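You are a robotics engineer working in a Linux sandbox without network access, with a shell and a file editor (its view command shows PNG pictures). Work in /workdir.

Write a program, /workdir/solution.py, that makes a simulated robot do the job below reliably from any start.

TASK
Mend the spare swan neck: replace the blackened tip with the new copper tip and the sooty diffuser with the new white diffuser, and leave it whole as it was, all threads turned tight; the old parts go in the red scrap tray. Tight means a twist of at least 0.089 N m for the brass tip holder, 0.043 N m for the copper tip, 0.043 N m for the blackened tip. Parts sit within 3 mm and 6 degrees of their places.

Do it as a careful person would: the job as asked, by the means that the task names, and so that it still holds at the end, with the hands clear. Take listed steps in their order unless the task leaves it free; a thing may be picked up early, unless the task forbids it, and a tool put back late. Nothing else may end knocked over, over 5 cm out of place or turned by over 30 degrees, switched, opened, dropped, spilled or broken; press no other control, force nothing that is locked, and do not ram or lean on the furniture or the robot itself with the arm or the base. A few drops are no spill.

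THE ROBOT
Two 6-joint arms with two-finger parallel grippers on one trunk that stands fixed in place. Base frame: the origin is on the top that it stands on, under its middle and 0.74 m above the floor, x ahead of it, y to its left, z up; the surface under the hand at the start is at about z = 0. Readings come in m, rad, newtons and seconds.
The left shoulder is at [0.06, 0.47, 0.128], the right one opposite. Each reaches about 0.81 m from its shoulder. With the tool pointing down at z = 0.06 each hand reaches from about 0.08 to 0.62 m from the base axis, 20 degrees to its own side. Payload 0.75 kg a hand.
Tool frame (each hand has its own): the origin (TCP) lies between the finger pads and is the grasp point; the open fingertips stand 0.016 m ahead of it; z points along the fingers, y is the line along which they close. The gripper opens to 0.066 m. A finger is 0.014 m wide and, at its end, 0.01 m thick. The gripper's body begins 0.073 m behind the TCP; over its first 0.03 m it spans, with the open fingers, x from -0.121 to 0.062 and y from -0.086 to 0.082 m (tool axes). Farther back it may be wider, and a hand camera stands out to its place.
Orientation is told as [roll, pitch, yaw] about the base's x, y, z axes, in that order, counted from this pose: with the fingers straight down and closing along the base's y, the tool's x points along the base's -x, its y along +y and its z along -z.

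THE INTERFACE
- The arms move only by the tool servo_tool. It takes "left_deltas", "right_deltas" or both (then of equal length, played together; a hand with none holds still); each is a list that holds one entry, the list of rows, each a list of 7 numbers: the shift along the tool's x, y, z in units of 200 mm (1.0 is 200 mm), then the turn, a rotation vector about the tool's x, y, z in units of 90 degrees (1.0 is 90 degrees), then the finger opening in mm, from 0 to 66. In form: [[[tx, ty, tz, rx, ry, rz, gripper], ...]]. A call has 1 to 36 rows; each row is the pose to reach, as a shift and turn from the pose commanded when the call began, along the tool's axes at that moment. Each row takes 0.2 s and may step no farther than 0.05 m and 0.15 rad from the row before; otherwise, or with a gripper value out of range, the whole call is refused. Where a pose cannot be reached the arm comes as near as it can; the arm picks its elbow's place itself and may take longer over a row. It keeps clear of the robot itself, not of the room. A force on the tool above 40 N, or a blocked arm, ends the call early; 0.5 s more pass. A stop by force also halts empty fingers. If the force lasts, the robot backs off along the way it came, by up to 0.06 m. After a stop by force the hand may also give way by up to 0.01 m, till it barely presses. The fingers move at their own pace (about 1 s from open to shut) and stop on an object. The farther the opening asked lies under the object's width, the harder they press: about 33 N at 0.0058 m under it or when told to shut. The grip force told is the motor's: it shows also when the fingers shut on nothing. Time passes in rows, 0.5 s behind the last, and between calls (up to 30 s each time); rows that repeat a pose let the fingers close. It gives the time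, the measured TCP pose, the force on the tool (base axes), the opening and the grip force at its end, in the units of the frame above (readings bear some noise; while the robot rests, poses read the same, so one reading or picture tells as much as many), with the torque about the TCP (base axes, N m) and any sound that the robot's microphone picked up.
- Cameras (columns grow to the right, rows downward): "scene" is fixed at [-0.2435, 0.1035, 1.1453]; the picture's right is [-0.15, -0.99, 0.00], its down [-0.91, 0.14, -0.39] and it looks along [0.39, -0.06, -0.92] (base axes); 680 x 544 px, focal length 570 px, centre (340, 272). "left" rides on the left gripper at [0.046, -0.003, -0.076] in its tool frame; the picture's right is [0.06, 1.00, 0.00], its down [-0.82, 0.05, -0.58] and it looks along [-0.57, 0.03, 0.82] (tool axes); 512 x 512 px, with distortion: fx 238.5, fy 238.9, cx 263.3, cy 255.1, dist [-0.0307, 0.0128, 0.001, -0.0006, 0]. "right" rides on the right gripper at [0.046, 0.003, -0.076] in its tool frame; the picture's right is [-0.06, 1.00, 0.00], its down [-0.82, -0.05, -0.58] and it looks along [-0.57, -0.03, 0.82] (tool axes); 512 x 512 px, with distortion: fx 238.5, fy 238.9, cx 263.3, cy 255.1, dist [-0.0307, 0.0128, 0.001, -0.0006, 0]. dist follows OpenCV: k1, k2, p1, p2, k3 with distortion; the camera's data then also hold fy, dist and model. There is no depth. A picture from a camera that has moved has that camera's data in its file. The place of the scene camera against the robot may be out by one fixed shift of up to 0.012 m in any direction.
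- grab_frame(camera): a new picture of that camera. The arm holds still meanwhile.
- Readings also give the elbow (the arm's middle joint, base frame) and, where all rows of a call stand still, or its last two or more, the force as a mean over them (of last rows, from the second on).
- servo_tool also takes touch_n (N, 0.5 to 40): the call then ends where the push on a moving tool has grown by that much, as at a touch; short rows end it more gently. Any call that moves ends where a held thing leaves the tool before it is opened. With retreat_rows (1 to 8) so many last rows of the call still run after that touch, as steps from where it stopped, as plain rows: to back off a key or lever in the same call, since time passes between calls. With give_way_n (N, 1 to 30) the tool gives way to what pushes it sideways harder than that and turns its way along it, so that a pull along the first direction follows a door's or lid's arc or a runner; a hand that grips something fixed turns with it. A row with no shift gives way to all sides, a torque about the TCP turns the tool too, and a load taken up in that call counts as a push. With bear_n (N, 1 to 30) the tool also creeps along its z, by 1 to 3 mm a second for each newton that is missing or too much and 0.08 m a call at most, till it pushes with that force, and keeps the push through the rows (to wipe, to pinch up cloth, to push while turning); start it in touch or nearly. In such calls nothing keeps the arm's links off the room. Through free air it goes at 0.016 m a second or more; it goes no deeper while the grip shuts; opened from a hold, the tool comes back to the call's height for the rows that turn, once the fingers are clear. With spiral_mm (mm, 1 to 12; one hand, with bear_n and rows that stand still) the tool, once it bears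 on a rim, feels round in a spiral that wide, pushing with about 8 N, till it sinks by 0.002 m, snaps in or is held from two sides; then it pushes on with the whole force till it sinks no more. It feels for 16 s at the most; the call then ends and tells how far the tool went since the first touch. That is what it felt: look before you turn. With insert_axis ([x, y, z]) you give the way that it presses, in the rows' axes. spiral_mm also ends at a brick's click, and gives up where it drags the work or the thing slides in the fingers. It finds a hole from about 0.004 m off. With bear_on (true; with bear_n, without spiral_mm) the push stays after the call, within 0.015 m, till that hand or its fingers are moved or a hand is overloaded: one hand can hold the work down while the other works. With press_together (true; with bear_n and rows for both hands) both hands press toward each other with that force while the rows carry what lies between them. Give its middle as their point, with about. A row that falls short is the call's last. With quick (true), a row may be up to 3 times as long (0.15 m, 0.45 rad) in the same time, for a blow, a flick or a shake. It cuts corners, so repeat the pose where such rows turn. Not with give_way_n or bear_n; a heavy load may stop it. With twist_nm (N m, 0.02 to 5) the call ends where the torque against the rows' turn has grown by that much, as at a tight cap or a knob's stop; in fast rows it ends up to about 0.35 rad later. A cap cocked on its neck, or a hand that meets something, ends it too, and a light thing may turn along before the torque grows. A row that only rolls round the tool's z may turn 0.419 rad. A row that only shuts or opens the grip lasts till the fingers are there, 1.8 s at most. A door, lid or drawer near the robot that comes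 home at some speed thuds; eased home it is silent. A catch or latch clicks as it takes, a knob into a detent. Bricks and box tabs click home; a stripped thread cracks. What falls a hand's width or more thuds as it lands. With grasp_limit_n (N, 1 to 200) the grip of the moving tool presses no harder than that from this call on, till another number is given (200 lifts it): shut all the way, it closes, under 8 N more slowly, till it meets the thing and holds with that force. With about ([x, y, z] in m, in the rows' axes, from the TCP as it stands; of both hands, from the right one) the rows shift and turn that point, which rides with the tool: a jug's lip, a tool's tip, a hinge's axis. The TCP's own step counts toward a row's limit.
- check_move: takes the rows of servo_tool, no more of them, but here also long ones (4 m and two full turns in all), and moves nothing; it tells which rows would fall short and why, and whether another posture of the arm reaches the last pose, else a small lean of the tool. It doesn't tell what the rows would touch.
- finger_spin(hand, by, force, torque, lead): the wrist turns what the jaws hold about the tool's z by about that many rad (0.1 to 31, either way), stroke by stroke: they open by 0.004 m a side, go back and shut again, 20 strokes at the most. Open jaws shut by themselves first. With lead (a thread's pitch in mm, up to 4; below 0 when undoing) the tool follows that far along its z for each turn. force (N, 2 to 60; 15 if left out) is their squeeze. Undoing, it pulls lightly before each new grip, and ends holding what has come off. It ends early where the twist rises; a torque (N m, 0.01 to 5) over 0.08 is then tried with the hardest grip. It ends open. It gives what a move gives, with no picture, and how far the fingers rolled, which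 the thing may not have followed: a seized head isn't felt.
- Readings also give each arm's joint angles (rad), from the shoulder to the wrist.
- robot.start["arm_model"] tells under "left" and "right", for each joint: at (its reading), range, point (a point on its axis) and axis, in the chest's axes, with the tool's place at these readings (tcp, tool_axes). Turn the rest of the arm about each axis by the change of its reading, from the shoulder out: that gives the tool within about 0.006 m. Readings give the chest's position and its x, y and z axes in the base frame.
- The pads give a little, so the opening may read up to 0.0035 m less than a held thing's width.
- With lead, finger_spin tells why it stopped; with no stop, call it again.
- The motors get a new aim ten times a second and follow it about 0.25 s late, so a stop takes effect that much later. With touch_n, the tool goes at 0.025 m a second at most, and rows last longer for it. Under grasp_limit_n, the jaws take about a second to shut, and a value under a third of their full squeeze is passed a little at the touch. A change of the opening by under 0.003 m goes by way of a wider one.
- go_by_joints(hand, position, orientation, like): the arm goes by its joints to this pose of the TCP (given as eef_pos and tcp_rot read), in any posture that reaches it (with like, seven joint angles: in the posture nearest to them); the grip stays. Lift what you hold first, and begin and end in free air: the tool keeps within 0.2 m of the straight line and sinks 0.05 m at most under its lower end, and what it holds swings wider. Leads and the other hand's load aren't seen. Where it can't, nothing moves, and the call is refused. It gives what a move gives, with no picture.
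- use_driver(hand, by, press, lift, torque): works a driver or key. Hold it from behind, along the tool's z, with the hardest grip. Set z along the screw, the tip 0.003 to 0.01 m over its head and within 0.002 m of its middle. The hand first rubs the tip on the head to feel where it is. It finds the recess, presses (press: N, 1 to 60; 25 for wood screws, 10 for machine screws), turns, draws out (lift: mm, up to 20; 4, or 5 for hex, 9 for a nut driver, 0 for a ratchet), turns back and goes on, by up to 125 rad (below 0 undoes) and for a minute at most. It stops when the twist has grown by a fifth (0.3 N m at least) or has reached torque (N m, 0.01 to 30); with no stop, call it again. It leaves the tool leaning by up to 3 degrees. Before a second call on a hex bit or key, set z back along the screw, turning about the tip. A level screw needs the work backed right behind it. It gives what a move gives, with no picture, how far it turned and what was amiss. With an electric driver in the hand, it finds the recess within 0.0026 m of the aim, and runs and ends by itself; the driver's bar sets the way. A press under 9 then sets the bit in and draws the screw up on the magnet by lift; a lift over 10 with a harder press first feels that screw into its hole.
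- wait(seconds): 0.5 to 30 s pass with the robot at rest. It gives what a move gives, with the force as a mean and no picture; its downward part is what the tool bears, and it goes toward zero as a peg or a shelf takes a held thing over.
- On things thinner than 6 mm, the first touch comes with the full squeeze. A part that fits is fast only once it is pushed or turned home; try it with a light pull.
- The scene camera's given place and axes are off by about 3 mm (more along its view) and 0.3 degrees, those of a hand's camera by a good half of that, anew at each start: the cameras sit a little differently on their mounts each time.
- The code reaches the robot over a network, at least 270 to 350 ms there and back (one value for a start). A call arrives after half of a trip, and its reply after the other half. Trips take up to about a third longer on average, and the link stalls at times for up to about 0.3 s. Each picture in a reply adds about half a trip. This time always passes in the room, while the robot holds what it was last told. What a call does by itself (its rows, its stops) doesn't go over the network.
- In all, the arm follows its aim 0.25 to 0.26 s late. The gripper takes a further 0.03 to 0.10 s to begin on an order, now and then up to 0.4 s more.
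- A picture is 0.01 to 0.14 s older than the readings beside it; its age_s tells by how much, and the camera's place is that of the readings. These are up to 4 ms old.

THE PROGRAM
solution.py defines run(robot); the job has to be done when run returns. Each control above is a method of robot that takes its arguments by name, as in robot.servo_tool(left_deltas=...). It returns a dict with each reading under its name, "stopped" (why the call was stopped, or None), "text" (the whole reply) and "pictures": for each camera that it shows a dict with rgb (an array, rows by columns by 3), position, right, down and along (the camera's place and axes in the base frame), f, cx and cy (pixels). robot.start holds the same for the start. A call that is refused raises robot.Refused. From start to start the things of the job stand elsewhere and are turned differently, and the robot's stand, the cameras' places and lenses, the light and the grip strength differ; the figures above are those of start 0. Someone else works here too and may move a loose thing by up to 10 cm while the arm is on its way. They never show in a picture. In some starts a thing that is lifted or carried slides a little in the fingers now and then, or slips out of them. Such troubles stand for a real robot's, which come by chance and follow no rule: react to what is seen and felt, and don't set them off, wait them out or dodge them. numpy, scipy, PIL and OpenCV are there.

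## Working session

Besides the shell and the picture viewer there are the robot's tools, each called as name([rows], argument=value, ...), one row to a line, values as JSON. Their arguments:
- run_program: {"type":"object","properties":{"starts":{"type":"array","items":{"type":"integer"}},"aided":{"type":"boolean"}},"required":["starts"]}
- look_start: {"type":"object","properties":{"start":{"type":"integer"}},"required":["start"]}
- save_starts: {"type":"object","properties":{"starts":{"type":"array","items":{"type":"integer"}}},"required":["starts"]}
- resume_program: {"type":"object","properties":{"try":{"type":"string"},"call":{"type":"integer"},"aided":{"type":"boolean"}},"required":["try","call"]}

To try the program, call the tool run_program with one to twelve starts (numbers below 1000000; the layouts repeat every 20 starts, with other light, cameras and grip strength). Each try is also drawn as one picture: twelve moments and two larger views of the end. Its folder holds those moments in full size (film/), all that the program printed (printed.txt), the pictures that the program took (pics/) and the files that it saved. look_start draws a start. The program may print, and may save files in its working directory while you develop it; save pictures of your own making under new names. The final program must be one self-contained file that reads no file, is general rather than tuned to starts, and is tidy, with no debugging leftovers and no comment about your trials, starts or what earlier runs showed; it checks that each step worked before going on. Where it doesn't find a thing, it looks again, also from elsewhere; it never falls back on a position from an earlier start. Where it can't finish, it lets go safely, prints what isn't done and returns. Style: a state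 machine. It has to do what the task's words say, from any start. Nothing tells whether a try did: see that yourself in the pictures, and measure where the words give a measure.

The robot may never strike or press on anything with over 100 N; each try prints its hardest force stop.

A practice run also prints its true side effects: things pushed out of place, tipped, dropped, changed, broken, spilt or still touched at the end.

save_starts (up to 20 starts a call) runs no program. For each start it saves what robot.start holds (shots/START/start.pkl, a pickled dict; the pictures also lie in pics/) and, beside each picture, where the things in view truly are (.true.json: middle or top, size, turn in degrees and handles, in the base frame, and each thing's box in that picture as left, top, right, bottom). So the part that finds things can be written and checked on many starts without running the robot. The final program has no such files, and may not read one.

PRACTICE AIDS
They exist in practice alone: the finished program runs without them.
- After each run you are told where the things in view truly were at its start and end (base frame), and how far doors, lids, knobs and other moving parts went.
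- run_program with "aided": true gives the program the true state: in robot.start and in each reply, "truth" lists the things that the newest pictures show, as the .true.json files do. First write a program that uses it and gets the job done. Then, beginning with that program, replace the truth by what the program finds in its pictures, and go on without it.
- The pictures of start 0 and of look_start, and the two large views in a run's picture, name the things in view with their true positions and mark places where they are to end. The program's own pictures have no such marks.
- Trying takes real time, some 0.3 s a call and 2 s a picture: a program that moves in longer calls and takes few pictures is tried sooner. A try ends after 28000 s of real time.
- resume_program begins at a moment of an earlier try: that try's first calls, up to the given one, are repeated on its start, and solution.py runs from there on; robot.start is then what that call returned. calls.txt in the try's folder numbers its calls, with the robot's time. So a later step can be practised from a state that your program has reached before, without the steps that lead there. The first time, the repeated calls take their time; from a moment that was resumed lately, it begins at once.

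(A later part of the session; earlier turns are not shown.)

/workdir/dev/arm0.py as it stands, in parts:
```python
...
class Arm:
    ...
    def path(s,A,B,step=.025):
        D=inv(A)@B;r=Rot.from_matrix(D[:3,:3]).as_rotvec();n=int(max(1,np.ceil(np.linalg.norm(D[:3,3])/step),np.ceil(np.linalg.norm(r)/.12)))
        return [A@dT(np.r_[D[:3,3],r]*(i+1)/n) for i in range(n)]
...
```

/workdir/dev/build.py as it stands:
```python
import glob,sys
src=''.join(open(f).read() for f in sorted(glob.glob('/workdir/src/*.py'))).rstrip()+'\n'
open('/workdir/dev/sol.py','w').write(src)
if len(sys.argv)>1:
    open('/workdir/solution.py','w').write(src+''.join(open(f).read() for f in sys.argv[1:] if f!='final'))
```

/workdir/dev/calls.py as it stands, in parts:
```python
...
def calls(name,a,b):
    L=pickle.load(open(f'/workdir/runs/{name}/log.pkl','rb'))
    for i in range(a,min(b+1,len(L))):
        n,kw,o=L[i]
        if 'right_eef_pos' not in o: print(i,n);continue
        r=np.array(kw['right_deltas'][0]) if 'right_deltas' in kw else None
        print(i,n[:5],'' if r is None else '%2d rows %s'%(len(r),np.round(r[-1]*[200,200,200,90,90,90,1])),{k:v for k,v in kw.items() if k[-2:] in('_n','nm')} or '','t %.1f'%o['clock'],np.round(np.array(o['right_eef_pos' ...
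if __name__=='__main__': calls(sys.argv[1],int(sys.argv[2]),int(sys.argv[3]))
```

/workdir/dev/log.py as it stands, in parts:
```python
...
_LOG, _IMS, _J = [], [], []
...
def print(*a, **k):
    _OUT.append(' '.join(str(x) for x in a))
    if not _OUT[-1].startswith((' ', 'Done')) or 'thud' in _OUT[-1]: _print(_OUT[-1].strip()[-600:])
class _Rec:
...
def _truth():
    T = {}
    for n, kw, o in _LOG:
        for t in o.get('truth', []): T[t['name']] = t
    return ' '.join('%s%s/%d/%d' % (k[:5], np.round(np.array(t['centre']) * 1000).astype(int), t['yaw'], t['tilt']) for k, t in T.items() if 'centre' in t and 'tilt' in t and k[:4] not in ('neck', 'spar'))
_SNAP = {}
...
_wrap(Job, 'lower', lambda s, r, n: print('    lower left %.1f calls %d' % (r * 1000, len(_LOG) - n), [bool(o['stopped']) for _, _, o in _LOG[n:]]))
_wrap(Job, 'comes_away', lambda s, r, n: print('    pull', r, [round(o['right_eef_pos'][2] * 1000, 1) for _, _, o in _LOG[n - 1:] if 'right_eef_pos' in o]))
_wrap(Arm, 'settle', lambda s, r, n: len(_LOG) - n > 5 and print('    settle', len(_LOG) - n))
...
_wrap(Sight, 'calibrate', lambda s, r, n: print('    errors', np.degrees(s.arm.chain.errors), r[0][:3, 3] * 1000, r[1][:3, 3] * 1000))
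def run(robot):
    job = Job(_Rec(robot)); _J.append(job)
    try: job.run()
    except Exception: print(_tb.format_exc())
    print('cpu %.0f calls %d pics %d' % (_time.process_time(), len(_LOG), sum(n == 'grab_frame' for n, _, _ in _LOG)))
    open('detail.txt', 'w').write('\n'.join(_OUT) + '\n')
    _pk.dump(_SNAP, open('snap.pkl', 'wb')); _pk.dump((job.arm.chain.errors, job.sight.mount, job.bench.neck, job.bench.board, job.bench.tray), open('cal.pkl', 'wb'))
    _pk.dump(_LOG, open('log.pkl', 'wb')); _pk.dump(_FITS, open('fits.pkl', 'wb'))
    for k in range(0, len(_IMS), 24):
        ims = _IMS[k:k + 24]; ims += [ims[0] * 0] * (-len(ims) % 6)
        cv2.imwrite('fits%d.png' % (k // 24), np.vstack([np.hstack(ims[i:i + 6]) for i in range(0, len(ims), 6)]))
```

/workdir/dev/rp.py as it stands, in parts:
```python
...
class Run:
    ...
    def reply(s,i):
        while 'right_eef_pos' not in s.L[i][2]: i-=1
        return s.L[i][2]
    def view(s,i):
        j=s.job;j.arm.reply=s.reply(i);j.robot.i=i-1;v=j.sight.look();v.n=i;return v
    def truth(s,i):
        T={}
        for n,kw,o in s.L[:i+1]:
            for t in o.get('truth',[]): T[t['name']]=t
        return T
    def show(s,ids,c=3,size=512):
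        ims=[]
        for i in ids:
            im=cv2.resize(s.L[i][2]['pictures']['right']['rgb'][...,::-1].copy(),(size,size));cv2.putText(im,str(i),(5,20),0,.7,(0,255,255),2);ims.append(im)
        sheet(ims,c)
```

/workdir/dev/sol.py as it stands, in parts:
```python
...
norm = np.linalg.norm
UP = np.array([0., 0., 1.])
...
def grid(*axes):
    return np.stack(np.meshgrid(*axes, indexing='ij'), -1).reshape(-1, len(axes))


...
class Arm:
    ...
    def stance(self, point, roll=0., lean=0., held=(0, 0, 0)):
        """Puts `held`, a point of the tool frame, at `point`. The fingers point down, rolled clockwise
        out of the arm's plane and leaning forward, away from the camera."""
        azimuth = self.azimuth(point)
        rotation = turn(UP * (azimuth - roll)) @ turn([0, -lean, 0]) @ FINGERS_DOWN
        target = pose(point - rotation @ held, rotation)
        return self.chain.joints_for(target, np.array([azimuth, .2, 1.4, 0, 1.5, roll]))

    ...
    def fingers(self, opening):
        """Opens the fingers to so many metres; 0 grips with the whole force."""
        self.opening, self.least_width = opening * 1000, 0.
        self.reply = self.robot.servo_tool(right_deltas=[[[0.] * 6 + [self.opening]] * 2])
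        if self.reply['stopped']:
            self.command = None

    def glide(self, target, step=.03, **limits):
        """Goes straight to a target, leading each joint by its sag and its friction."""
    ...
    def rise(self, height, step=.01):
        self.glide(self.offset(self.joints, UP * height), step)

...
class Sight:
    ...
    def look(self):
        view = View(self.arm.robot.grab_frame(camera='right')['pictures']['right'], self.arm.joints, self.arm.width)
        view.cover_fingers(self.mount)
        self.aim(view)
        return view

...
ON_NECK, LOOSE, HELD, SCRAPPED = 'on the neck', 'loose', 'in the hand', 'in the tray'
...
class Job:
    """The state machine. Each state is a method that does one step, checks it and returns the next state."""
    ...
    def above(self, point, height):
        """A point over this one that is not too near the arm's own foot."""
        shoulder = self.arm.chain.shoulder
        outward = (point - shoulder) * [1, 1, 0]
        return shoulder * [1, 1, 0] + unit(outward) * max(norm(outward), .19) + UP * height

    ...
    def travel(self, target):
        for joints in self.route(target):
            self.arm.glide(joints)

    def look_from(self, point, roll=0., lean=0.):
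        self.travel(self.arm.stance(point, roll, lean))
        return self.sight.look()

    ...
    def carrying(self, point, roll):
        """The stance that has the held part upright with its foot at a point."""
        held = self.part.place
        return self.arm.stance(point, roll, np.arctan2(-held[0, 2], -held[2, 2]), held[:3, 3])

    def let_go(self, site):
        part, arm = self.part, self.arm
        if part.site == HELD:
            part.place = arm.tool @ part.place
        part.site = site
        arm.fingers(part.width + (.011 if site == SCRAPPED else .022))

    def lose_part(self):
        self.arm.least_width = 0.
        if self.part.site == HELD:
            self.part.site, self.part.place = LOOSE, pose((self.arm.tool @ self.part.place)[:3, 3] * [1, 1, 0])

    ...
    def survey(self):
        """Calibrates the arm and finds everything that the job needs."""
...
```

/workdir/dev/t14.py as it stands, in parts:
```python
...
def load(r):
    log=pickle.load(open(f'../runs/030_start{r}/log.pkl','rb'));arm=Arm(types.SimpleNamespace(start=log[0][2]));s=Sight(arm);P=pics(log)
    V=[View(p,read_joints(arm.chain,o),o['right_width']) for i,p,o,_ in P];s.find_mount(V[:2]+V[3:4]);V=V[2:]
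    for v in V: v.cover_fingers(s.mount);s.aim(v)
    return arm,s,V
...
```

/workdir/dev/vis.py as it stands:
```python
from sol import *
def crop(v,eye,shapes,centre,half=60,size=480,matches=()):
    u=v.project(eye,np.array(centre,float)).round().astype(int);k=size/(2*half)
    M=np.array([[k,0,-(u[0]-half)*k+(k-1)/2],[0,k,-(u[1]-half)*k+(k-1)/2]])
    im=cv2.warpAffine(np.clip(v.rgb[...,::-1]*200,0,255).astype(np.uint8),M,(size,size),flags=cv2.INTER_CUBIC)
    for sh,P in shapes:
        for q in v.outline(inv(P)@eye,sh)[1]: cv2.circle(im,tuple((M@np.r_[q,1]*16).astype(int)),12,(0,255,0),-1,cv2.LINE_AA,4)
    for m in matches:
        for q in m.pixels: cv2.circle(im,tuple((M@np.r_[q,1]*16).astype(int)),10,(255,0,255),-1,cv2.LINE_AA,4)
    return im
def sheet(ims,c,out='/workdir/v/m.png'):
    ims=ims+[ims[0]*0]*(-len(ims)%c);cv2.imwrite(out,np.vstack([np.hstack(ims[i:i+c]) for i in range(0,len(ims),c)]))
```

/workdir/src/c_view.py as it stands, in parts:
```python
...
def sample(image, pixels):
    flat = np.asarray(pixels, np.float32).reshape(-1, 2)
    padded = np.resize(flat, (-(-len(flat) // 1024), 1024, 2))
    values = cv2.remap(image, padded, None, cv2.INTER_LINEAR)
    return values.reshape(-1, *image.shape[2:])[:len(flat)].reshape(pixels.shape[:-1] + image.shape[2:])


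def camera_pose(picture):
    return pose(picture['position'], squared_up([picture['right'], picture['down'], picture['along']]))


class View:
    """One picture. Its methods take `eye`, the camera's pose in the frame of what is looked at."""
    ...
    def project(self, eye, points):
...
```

View /workdir/v/m.png

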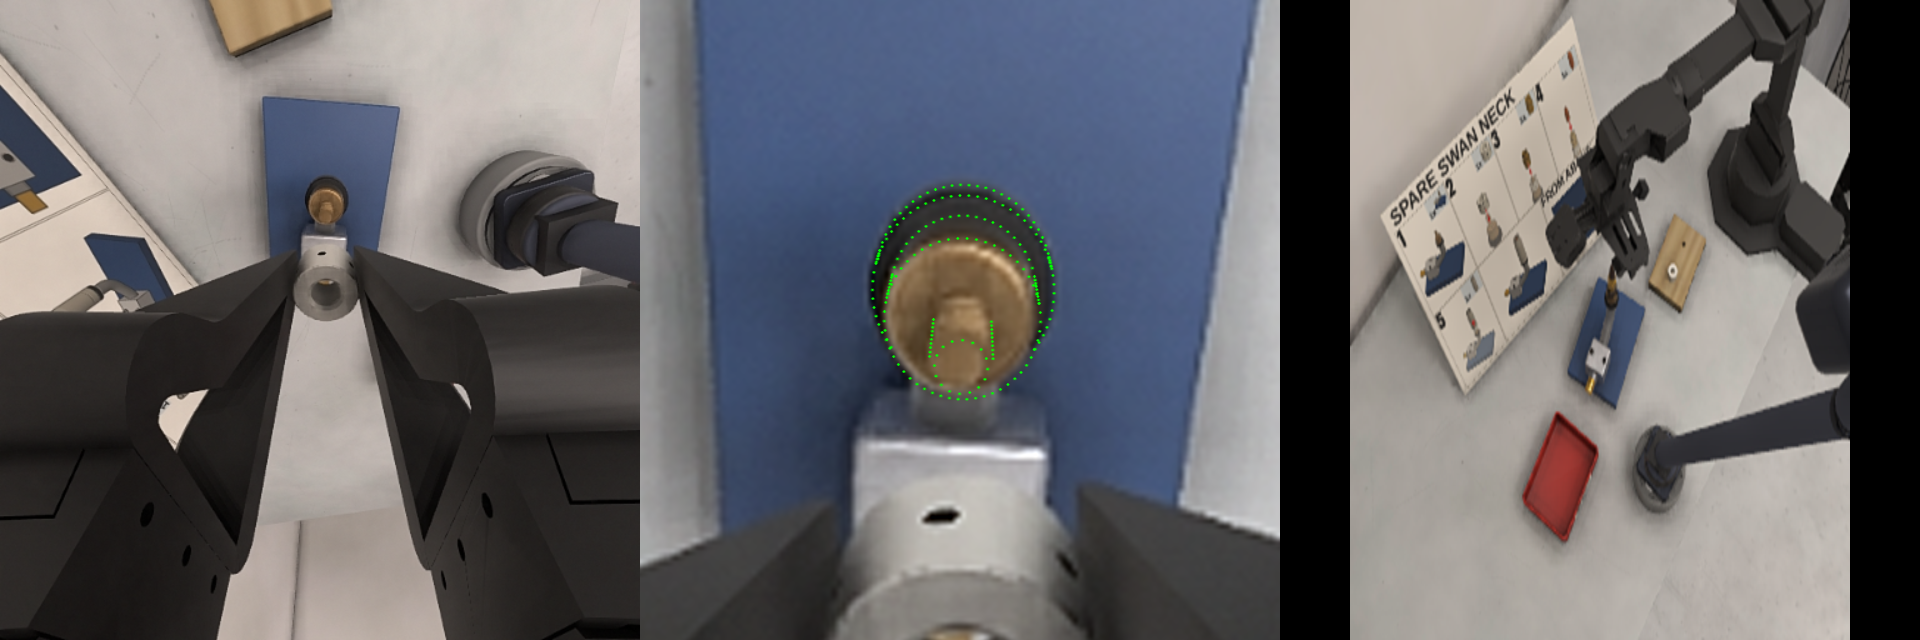

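```bash
cd /workdir && python3 - <<'E'
import cv2,numpy as np,os,glob
fs=sorted(glob.glob('runs/033_start7/film/*.png'));ims=[cv2.imread(f) for f in fs];print(ims[0].shape)
sel=[ims[i] for i in (0,1,3,5,7,11)]
g=lambda im:(255*(im/255.)**.6).astype(np.uint8)
sel=[cv2.resize(g(s)[0:400,230:630],(600,600),interpolation=cv2.INTER_CUBIC) for s in sel]
cv2.imwrite('v/m.png',np.vstack([np.hstack(sel[:3]),np.hstack(sel[3:])]))
import pickle
L=pickle.load(open('runs/033_start7/log.pkl','rb'));m=L[0][2]['arm_model']['right']
for k in m: print(k,np.round(m[k],3).tolist())
E
```

```text
(400, 640, 3)
at [0.629, -0.183, 0.0, 1.362, -0.001, 1.972, 0.627]
range [[-3.054, 3.054], [-1.815, 1.222], [0.0, 0.0], [0.035, 3.107], [-3.054, 3.054], [-1.833, 2.199], [-3.054, 3.054]]
point [[0.06, -0.47, -0.048], [0.06, -0.47, 0.0], [0.06, -0.47, 0.0], [0.063, -0.468, 0.306], [0.212, -0.359, 0.382], [0.287, -0.305, 0.421], [0.287, -0.305, 0.316]]
axis [[0.0, 0.0, 1.0], [-0.588, 0.809, 0.0], [0.0, 0.0, 0.0], [-0.588, 0.809, 0.0], [0.747, 0.544, 0.382], [-0.588, 0.809, -0.001], [-0.006, -0.006, -1.0]]Traceback (most recent call last):
  File "<stdin>", line 9, in <module>
    return _wrapfunc(a, 'round', decimals=decimals, out=out)
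    return _wrapit(obj, method, *args, **kwds)
    result = getattr(arr, method)(*args, **kwds)
numpy._core._exceptions._UFuncOutputCastingError: Cannot cast ufunc 'multiply' output from dtype('float64') to dtype('bool') with casting rule 'same_kind'
```

View /workdir/v/m.png

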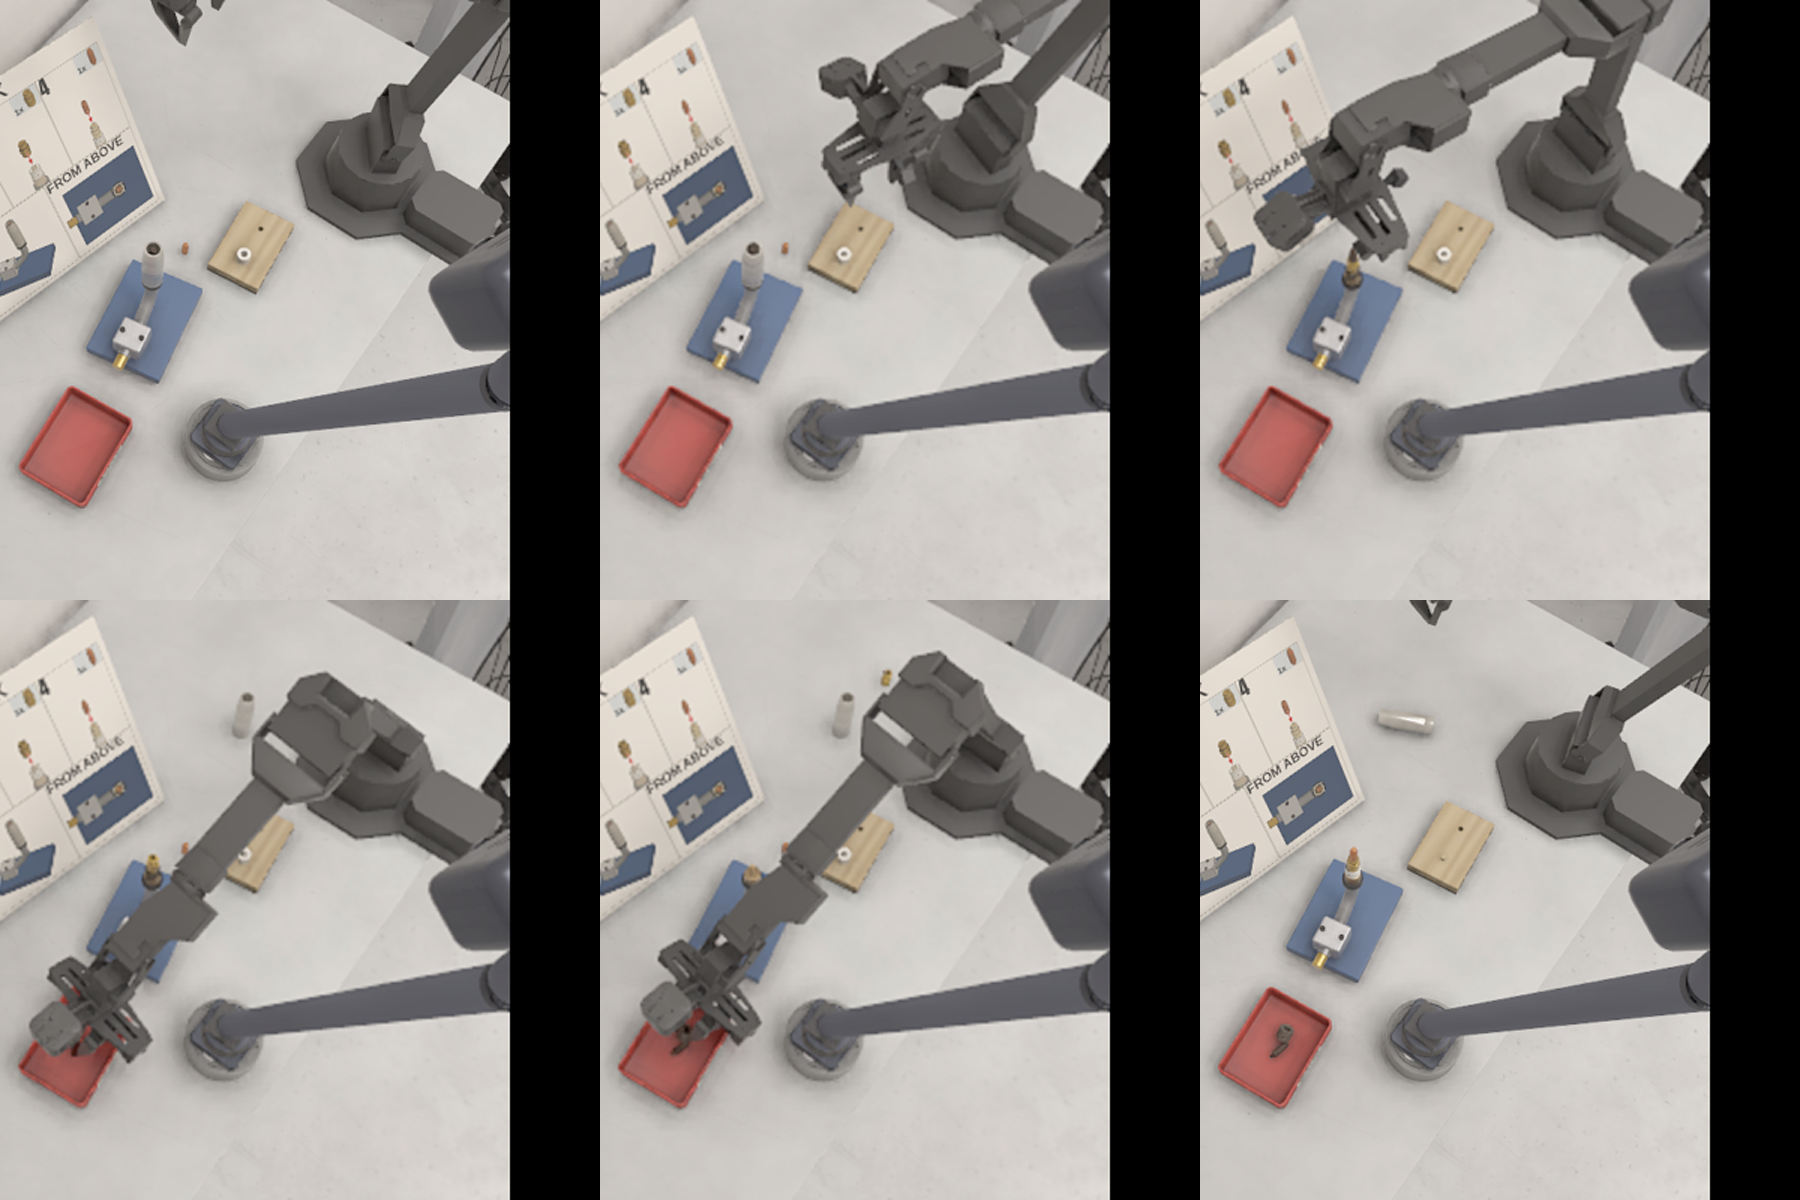

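```bash
cd /workdir/dev && cat > t23.py <<'E'
from rp import *
ims=[]
for name in ('033_start7','033_start19','033_start1','033_start10'):
    L=pickle.load(open(f'../runs/{name}/log.pkl','rb'));p=L[0][2]['pictures']['scene'];v=View(p,None,0);E=camera_pose(p)
    im=cv2.resize(p['rgb'][...,::-1].copy(),None,fx=1.4,fy=1.4,interpolation=cv2.INTER_CUBIC)
    for x,y in grid(np.arange(-.1,.71,.1),np.arange(-.8,.5,.1)):
        u=(v.project(E,np.array([x,y,0.]))*1.4).astype(int);cv2.circle(im,tuple(u),2,(0,0,255),-1)
        if abs(x-.3)<.01 or abs(y+.5)<.01: cv2.putText(im,'%.1f,%.1f'%(x,y),tuple(u),0,.35,(255,0,0))
    ims.append(im)
sheet(ims,2)
E
python3 t23.py
```

```text
(no output)
```

View /workdir/v/m.png

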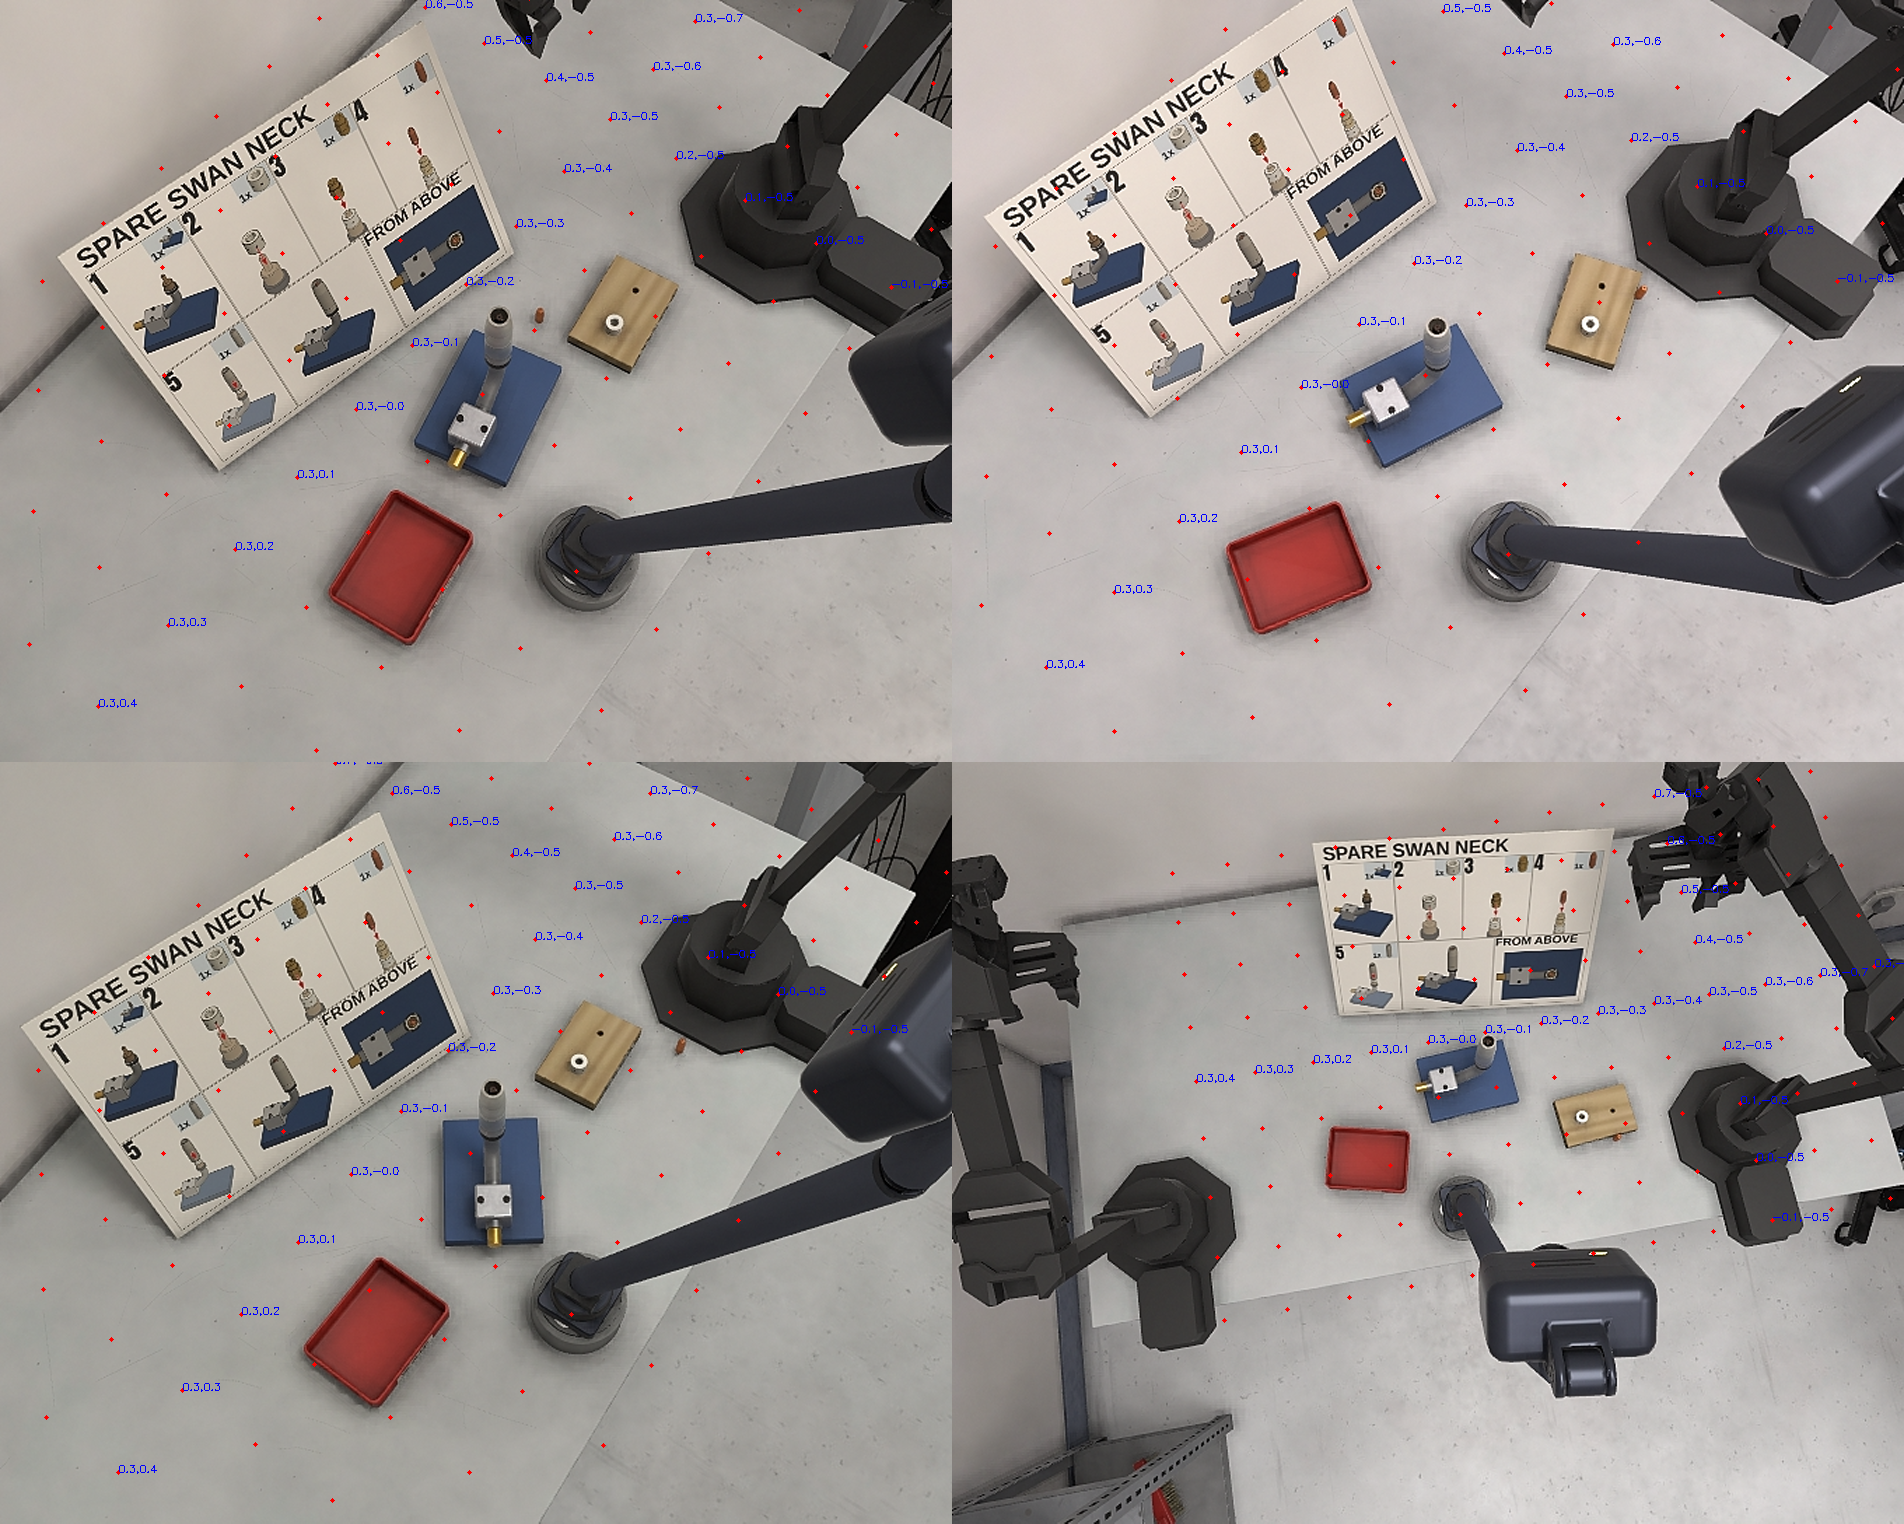

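```bash
cd /workdir && python3 - <<'E'
p='dev/log.py'; s=open(p).read()
s=s.replace("""    job = Job(_Rec(robot)); _J.append(job)
    try: job.run()
""","""    rec = _Rec(robot); old = _resume(rec)
    job = Job(rec); _J.append(job)
    if old:
        parts, b.neck, b.board, b.tray, a.chain.errors, job.sight.mount, left, a.opening, a.command, a.least_width, name = (b := job.bench) and (a := job.arm) and old
        for part, (site, place) in zip(b.parts, parts): part.site, part.place = site, place
        job.plan = job.plan[len(job.plan) - left:]; job.surveyed = True
        a.reply = [o for _, _, o in _LOG if 'right_eef_pos' in o][-1]; job.survey = getattr(job, name, None)
    try: globals().get('main', Job.run)(job)
""")
s=s.replace("def run(robot):","""def _resume(rec):
    # a resumed try: find the earlier log whose reply matches robot.start
    import glob, os
    if 'arm_model' in rec.start and rec.start.get('clock', 0) == 0: return None
    for d in sorted(glob.glob('/workdir/runs/*/snap.pkl'), key=os.path.getmtime)[::-1]:
        snap = _pk.load(open(d, 'rb')); keys = _pk.load(open(d[:-8] + 'keys.pkl', 'rb')) if os.path.exists(d[:-8] + 'keys.pkl') else None
        for k in snap:
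            if keys and abs(keys[k][0] - rec.start['clock']) < .35 and (keys[k][1] is None or 'right_eef_pos' not in rec.start or norm(np.subtract(keys[k][1], rec.start['right_eef_pos'])) < .001):
                _LOG[:] = _pk.load(open(d[:-8] + 'log.pkl', 'rb'))[:k + 1]; rec.start = _LOG[0][2]; _SNAP.update({j: v for j, v in snap.items() if j <= k})
                print('resumed', d[14:-9], k); return _pk.loads(snap[k])
    raise SystemExit('no snapshot: %s' % {k: v for k, v in rec.start.items() if k in ('clock', 'right_eef_pos')})
def run(robot):""")
s=s.replace("    _pk.dump(_SNAP,","    _pk.dump([(o.get('clock', -9), o.get('right_eef_pos')) for _, _, o in _LOG], open('keys.pkl', 'wb'))\n    _pk.dump(_SNAP,")
open(p,'w').write(s)
import pickle,glob
for d in glob.glob('runs/033*/'):
    L=pickle.load(open(d+'log.pkl','rb'));pickle.dump([(o.get('clock',-9),o.get('right_eef_pos')) for _,_,o in L],open(d+'keys.pkl','wb'))
print([ (n,list(o)) for n,_,o in L if n=='grab_frame'][0])
E
cat > dev/x1.py <<'E'

def main(job):
    job.lose_part(); job.arm.fingers(.066)
    for x, y, roll in [(.27, -.45, 0), (.27, -.3, .6), (.36, -.48, 1.5), (.2, -.2, -1.3), (.36, -.48, -1.5)]:
        job.look_from(np.array([x, y, .26]), roll)
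    p = np.array([t['centre'] for _, _, o in _LOG for t in o.get('truth', []) if 'shroud' in t['name']][-1]); print(p, _truth())
    for roll in (1., -1., 0., 2.3):
        job.arm.glide(job.arm.stance(p * [1, 1, 0] + UP * (.14 if p[1] < -.3 else .21), roll)); job.sight.look()
E
python3 dev/build.py dev/log.py dev/x1.py
```

```text
('grab_frame', ['stopped', 'text', 'taken', 'truth', 'pictures'])
```

resume_program(try="033_start1", call=41, aided=true)

```text
start 1: the program crashed; ended at 105 s after 0 calls; force stops 1, the hardest at 46 N; side effects: none; picture: runs/034_start1/film.png
truly, at the start (base frame, m): swan neck holder middle [0.153, -0.068, 0.075], turned -55.0 degrees; white diffuser middle [0.149, -0.249, 0.028], turned -88.0 degrees; copper tip middle [0.062, -0.344, 0.015], turned -33.0 degrees; nickel gas shroud middle [0.168, -0.09, 0.154], turned -55.0 degrees; blackened tip middle [0.168, -0.09, 0.179], turned -55.0 degrees; red scrap tray top [0.163, 0.141, 0.004], turned -93.0 degrees; spares board middle [0.15, -0.277, 0.013], turned -88.0 degrees
truly, at the end (base frame, m): swan neck holder middle [0.153, -0.068, 0.075], turned -55.0 degrees; white diffuser middle [0.149, -0.249, 0.028], turned -88.0 degrees; brass tip holder middle [0.168, -0.09, 0.157], turned -55.0 degrees; copper tip middle [0.062, -0.344, 0.015], turned -33.0 degrees; nickel gas shroud middle [0.275, -0.448, 0.043], turned -133.0 degrees; blackened tip middle [0.168, -0.09, 0.179], turned -55.0 degrees; sooty diffuser middle [0.168, -0.09, 0.136], turned -55.0 degrees; red scrap tray top [0.163, 0.141, 0.004], turned -93.0 degrees; spares board middle [0.15, -0.277, 0.013], turned -88.0 degrees; neck leaflet middle [0.44, -0.052, 0.133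], turned -108.0 degrees
no snapshot: {'clock': 105.1, 'right_eef_pos': [0.2816, -0.4468, 0.1006]}
```

```bash
cd /workdir && python3 - <<'E'
p='dev/log.py'; s=open(p).read()
a=s.index("def _resume"); b=s.index("def run(robot)")
s=s[:a]+'''def _resume(rec):
    if 'RESUME' not in globals(): return None
    d, k = '/workdir/runs/%s/' % RESUME[0], RESUME[1]; snap = _pk.load(open(d + 'snap.pkl', 'rb')); now = rec.start
    _LOG[:] = _pk.load(open(d + 'log.pkl', 'rb'))[:k + 1]; rec.start = _LOG[0][2]; _SNAP.update({j: v for j, v in snap.items() if j <= k})
    if 'right_eef_pos' in now: _LOG[k] = _LOG[k][:2] + (now,)
    return _pk.loads(snap[k])
'''+s[b:]
s=s.replace("    _pk.dump([(o.get('clock', -9), o.get('right_eef_pos')) for _, _, o in _LOG], open('keys.pkl', 'wb'))\n","")
open(p,'w').write(s)
E
cat > dev/x1.py <<'E'

def main(job):
    arm, b = job.arm, job.bench
    job.survey(); rng = np.random.default_rng(int(b.neck[0, 3] * 1e5))
    for part in (b.shroud, b.new_diffuser, b.new_tip):
        try:
            job.plan[0] = (part, job.park, '')
            state = job.find
            while state != job.park: state = state()
            job.travel(job.carrying(np.array([rng.uniform(.22, .28), rng.uniform(-.45, -.2), .2 if part is b.shroud else .12]), 0))
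            job.let_go(LOOSE); part.site = SCRAPPED
        except Trouble as t: print(t)
    arm.fingers(.066)
    for x, y, roll in [(.27, -.45, 0), (.27, -.3, .6), (.36, -.48, 1.5), (.2, -.2, -1.3), (.36, -.48, -1.5), (.22, -.2, 1.3)]:
        job.look_from(np.array([x, y, .26]), roll)
    for name in ('shroud', 'white', 'copper'):
        p = np.array([t['centre'] for _, _, o in _LOG for t in o.get('truth', []) if name in t['name']][-1])
        if p[2] < 0 or p[0] < .1 or (p[0] > .28 and p[1] > -.36): continue
        for roll in (1., -1.):
            arm.glide(arm.stance(job.above(p, .14 if p[1] < -.26 else .21), roll)); job.sight.look()
        arm.rise(.1)
    print(_truth())
E
python3 dev/build.py dev/log.py dev/x1.py
```

```text
(no output)
```

run_program(starts=[2,4,6,14,18,13], aided=true)

```text
start 2: the program ran to its end; ended at 271 s after 112 calls; force stops 0; side effects: none; picture: runs/035_start2/film.png
truly, at the start (base frame, m): swan neck holder middle [0.197, -0.062, 0.075], turned -143.0 degrees; white diffuser middle [0.168, -0.227, 0.028], turned -92.0 degrees; copper tip middle [0.087, -0.198, 0.015], turned -148.0 degrees; nickel gas shroud middle [0.176, -0.078, 0.154], turned -143.0 degrees; blackened tip middle [0.176, -0.078, 0.179], turned -143.0 degrees; red scrap tray top [0.137, 0.149, 0.004], turned -69.0 degrees; spares board middle [0.167, -0.255, 0.013], turned -92.0 degrees; neck leaflet middle [0.449, -0.071, 0.133], turned -101.0 degrees
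truly, at the end (base frame, m): swan neck holder middle [0.197, -0.062, 0.075], turned -143.0 degrees; white diffuser middle [0.345, -0.045, 0.01], turned 57.0 degrees; brass tip holder middle [0.176, -0.078, 0.157], turned -143.0 degrees; copper tip middle [0.248, -0.437, 0.015], turned 139.0 degrees; nickel gas shroud middle [0.273, -0.251, 0.042], turned -172.0 degrees; blackened tip middle [0.176, -0.078, 0.179], turned -143.0 degrees; sooty diffuser middle [0.176, -0.078, 0.136], turned -143.0 degrees; red scrap tray top [0.137, 0.149, 0.004], turned -69.0 degrees; spares board middle [0.167, -0.255, 0.013], turned -92.0 degrees; neck leaflet middle [0.449, -0.071, 0.133], turned -101.0 degrees
[41] heard: thud
[86] heard: thud
swan [197 -62  75]/-143/0 white[345 -45  10]/57/90 coppe[ 248 -437   15]/139/0 nicke[ 273 -251   42]/-172/0 black[176 -78 179]/-143/0 brass[176 -78 157]/-143/0 sooty[176 -78 136]/-143/0
cpu 20 calls 113 pics 35

start 4: the program ran to its end; ended at 296 s after 120 calls; force stops 0; side effects: none; picture: runs/035_start4/film.png
truly, at the start (base frame, m): swan neck holder middle [0.226, -0.046, 0.075], turned -75.0 degrees; white diffuser middle [0.145, -0.201, 0.028], turned -109.0 degrees; copper tip middle [0.038, -0.262, 0.015], turned -25.0 degrees; nickel gas shroud middle [0.233, -0.072, 0.154], turned -75.0 degrees; blackened tip middle [0.233, -0.072, 0.179], turned -75.0 degrees; red scrap tray top [0.126, 0.138, 0.004], turned -86.0 degrees; neck leaflet middle [0.45, -0.092, 0.133], turned -86.0 degrees; spares board middle [0.135, -0.227, 0.013], turned -109.0 degrees
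truly, at the end (base frame, m): swan neck holder middle [0.226, -0.046, 0.075], turned -75.0 degrees; white diffuser middle [0.262, -0.436, 0.008], turned -152.0 degrees; brass tip holder middle [0.233, -0.072, 0.157], turned -75.0 degrees; copper tip middle [0.267, -0.305, 0.005], turned -57.0 degrees; nickel gas shroud middle [0.267, -0.337, 0.042], turned -108.0 degrees; blackened tip middle [0.233, -0.072, 0.179], turned -75.0 degrees; sooty diffuser middle [0.233, -0.072, 0.136], turned -75.0 degrees; red scrap tray top [0.126, 0.138, 0.004], turned -86.0 degrees; spares board middle [0.135, -0.227, 0.013], turned -109.0 degrees; neck leaflet middle [0.45, -0.092, 0.133], turned -86.0 degrees
[42] heard: thud
[66] heard: thud
swan [226 -46  75]/-75/0 white[ 262 -436    8]/-152/0 coppe[ 267 -305    5]/-57/90 nicke[ 267 -337   42]/-108/0 black[233 -72 179]/-75/0 brass[233 -72 157]/-75/0 sooty[233 -72 136]/-75/0
cpu 21 calls 121 pics 37

start 6: the program ran to its end; ended at 245 s after 100 calls; force stops 0; side effects: none; picture: runs/035_start6/film.png
truly, at the start (base frame, m): swan neck holder middle [0.181, -0.037, 0.075], turned -45.0 degrees; white diffuser middle [0.141, -0.251, 0.028], turned -107.0 degrees; copper tip middle [0.222, -0.339, 0.015], turned -68.0 degrees; nickel gas shroud middle [0.2, -0.055, 0.154], turned -45.0 degrees; blackened tip middle [0.2, -0.055, 0.179], turned -45.0 degrees; red scrap tray top [0.167, 0.16, 0.004], turned -86.0 degrees; spares board middle [0.133, -0.278, 0.013], turned -107.0 degrees
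truly, at the end (base frame, m): swan neck holder middle [0.181, -0.037, 0.075], turned -45.0 degrees; white diffuser middle [0.207, -0.328, 0.008], turned -137.0 degrees; brass tip holder middle [0.2, -0.055, 0.157], turned -45.0 degrees; copper tip middle [0.232, -0.348, 0.005], turned -130.0 degrees; nickel gas shroud middle [0.301, -0.284, 0.014], turned -43.0 degrees; blackened tip middle [0.2, -0.055, 0.179], turned -45.0 degrees; sooty diffuser middle [0.2, -0.055, 0.136], turned -45.0 degrees; red scrap tray top [0.167, 0.16, 0.004], turned -86.0 degrees; spares board middle [0.133, -0.278, 0.013], turned -107.0 degrees; neck leaflet middle [0.435, -0.031, 0.133], turned -78.0 degrees
[42] heard: thud
the copper tip is not where it seemed to be
swan [181 -37  75]/-45/0 white[ 207 -328    8]/-137/180 coppe[ 232 -348    5]/-130/90 nicke[ 301 -284   14]/-43/90 black[200 -55 179]/-45/0 brass[200 -55 157]/-45/0 sooty[200 -55 136]/-45/0
cpu 20 calls 101 pics 33

start 14: the program ran to its end; ended at 286 s after 117 calls; force stops 0; side effects: none; picture: runs/035_start14/film.png
truly, at the start (base frame, m): swan neck holder middle [0.158, -0.079, 0.075], turned -65.0 degrees; white diffuser middle [0.101, -0.259, 0.028], turned -68.0 degrees; copper tip middle [0.021, -0.265, 0.015], turned -54.0 degrees; nickel gas shroud middle [0.169, -0.104, 0.154], turned -65.0 degrees; red scrap tray top [0.119, 0.102, 0.004], turned -94.0 degrees; spares board middle [0.112, -0.284, 0.013], turned -68.0 degrees; neck leaflet middle [0.398, -0.083, 0.133], turned -93.0 degrees
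truly, at the end (base frame, m): swan neck holder middle [0.158, -0.079, 0.075], turned -65.0 degrees; white diffuser middle [0.228, -0.506, 0.008], turned -28.0 degrees; brass tip holder middle [0.169, -0.104, 0.157], turned -65.0 degrees; copper tip middle [0.239, -0.241, 0.015], turned -159.0 degrees; nickel gas shroud middle [0.264, -0.161, 0.014], turned -30.0 degrees; blackened tip middle [0.169, -0.104, 0.179], turned -65.0 degrees; sooty diffuser middle [0.169, -0.104, 0.136], turned -65.0 degrees; red scrap tray top [0.119, 0.102, 0.004], turned -94.0 degrees; neck leaflet middle [0.398, -0.083, 0.133], turned -93.0 degrees; spares board middle [0.111, -0.284, 0.013], turned -68.0 degrees
[41] heard: thud
[63] heard: thud
[86] heard: thud
swan [158 -79  75]/-65/0 white[ 228 -506    8]/-28/180 coppe[ 239 -241   15]/-159/0 nicke[ 264 -161   14]/-30/90 black[ 169 -104  179]/-65/0 brass[ 169 -104  157]/-65/0 sooty[ 169 -104  136]/-65/0
cpu 21 calls 118 pics 37

start 18: the program ran to its end; ended at 264 s after 105 calls; force stops 0; side effects: none; picture: runs/035_start18/film.png
truly, at the start (base frame, m): swan neck holder middle [0.205, -0.035, 0.075], turned -63.0 degrees; white diffuser middle [0.158, -0.252, 0.028], turned -61.0 degrees; copper tip middle [0.061, -0.223, 0.015], turned -167.0 degrees; nickel gas shroud middle [0.217, -0.058, 0.154], turned -63.0 degrees; red scrap tray top [0.166, 0.154, 0.004], turned -91.0 degrees; spares board middle [0.171, -0.277, 0.013], turned -61.0 degrees; neck leaflet middle [0.462, -0.069, 0.133], turned -90.0 degrees
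truly, at the end (base frame, m): swan neck holder middle [0.205, -0.035, 0.075], turned -63.0 degrees; white diffuser middle [0.158, -0.252, 0.028], turned -61.0 degrees; brass tip holder middle [0.217, -0.058, 0.157], turned -63.0 degrees; copper tip middle [0.269, -0.353, 0.015], turned 135.0 degrees; nickel gas shroud middle [0.268, -0.199, 0.014], turned -47.0 degrees; blackened tip middle [0.217, -0.058, 0.179], turned -63.0 degrees; sooty diffuser middle [0.217, -0.058, 0.136], turned -63.0 degrees; red scrap tray top [0.166, 0.154, 0.004], turned -91.0 degrees; spares board middle [0.171, -0.277, 0.013], turned -61.0 degrees; neck leaflet middle [0.462, -0.069, 0.133], turned -90.0 degrees
[42] heard: thud
the hand cannot get at the white diffuser
[74] heard: thud
swan [205 -35  75]/-63/0 white[ 158 -252   28]/-61/0 coppe[ 269 -353   15]/135/0 nicke[ 268 -199   14]/-47/90 brass[217 -58 157]/-63/0 black[217 -58 179]/-63/0 sooty[217 -58 136]/-63/0
cpu 25 calls 106 pics 35

start 13: the program ran to its end; ended at 306 s after 129 calls; force stops 0; side effects: none; picture: runs/035_start13/film.png
truly, at the start (base frame, m): swan neck holder middle [0.216, -0.061, 0.075], turned -39.0 degrees; white diffuser middle [0.106, -0.212, 0.028], turned -88.0 degrees; copper tip middle [0.203, -0.233, 0.015], turned -65.0 degrees; nickel gas shroud middle [0.237, -0.077, 0.154], turned -39.0 degrees; blackened tip middle [0.237, -0.077, 0.179], turned -39.0 degrees; red scrap tray top [0.109, 0.137, 0.004], turned -80.0 degrees; spares board middle [0.107, -0.24, 0.013], turned -88.0 degrees; neck leaflet middle [0.483, -0.058, 0.133], turned -87.0 degrees
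truly, at the end (base frame, m): swan neck holder middle [0.216, -0.061, 0.075], turned -39.0 degrees; white diffuser middle [0.274, -0.279, 0.008], turned -115.0 degrees; brass tip holder middle [0.237, -0.077, 0.157], turned -39.0 degrees; copper tip middle [0.257, -0.266, 0.015], turned -135.0 degrees; nickel gas shroud middle [0.295, -0.433, 0.014], turned -147.0 degrees; blackened tip middle [0.237, -0.077, 0.179], turned -39.0 degrees; sooty diffuser middle [0.237, -0.077, 0.136], turned -39.0 degrees; red scrap tray top [0.109, 0.137, 0.004], turned -80.0 degrees; spares board middle [0.107, -0.24, 0.013], turned -88.0 degrees; neck leaflet middle [0.483, -0.058, 0.133], turned -87.0 degrees
[46] heard: thud
[73] heard: thud
[98] heard: thud
swan [216 -61  75]/-39/0 white[ 274 -279    8]/-115/0 coppe[ 257 -266   15]/-135/0 nicke[ 295 -433   14]/-147/90 black[237 -77 179]/-39/0 brass[237 -77 157]/-39/0 sooty[237 -77 136]/-39/0
cpu 21 calls 130 pics 37
```

```bash
cd /workdir/dev && cat > t24.py <<'E'
from rp import *
ims=[]
for s in (6,14,18,13):
    R=Run(f'035_start{s}');T=R.truth(999)['nickel gas shroud'];c=np.array(T['centre']);print(s,T if s==6 else '')
    n0=[i for i in R.pics if abs(R.reply(i)['right_width']-.066)<.002 and i>60]
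    k=0
    for n in n0:
        v=R.view(n);u=v.project(v.camera,c)
        if (u>10).all() and (u<500).all() and sample(v.clear,u[None])[0]>.9 and k<6:
            d=norm(v.camera[:3,3]-c);im=crop(v,v.camera,[],c,int(238*.075/d),320);cv2.putText(im,'%d %d %.2f'%(s,n,d),(3,16),0,.5,(0,255,255));ims.append(im);k+=1
    ims+=[ims[0]*0]*(6-k)
sheet(ims,6)
E
python3 t24.py
```

```text
6 {'name': 'nickel gas shroud', 'centre': [0.301, -0.284, 0.014], 'size': [0.028, 0.028, 0.084], 'yaw': -43.0, 'tilt': 90, 'foot_top_z': [-0.005, 0.033]}
14 
18 
13 
```

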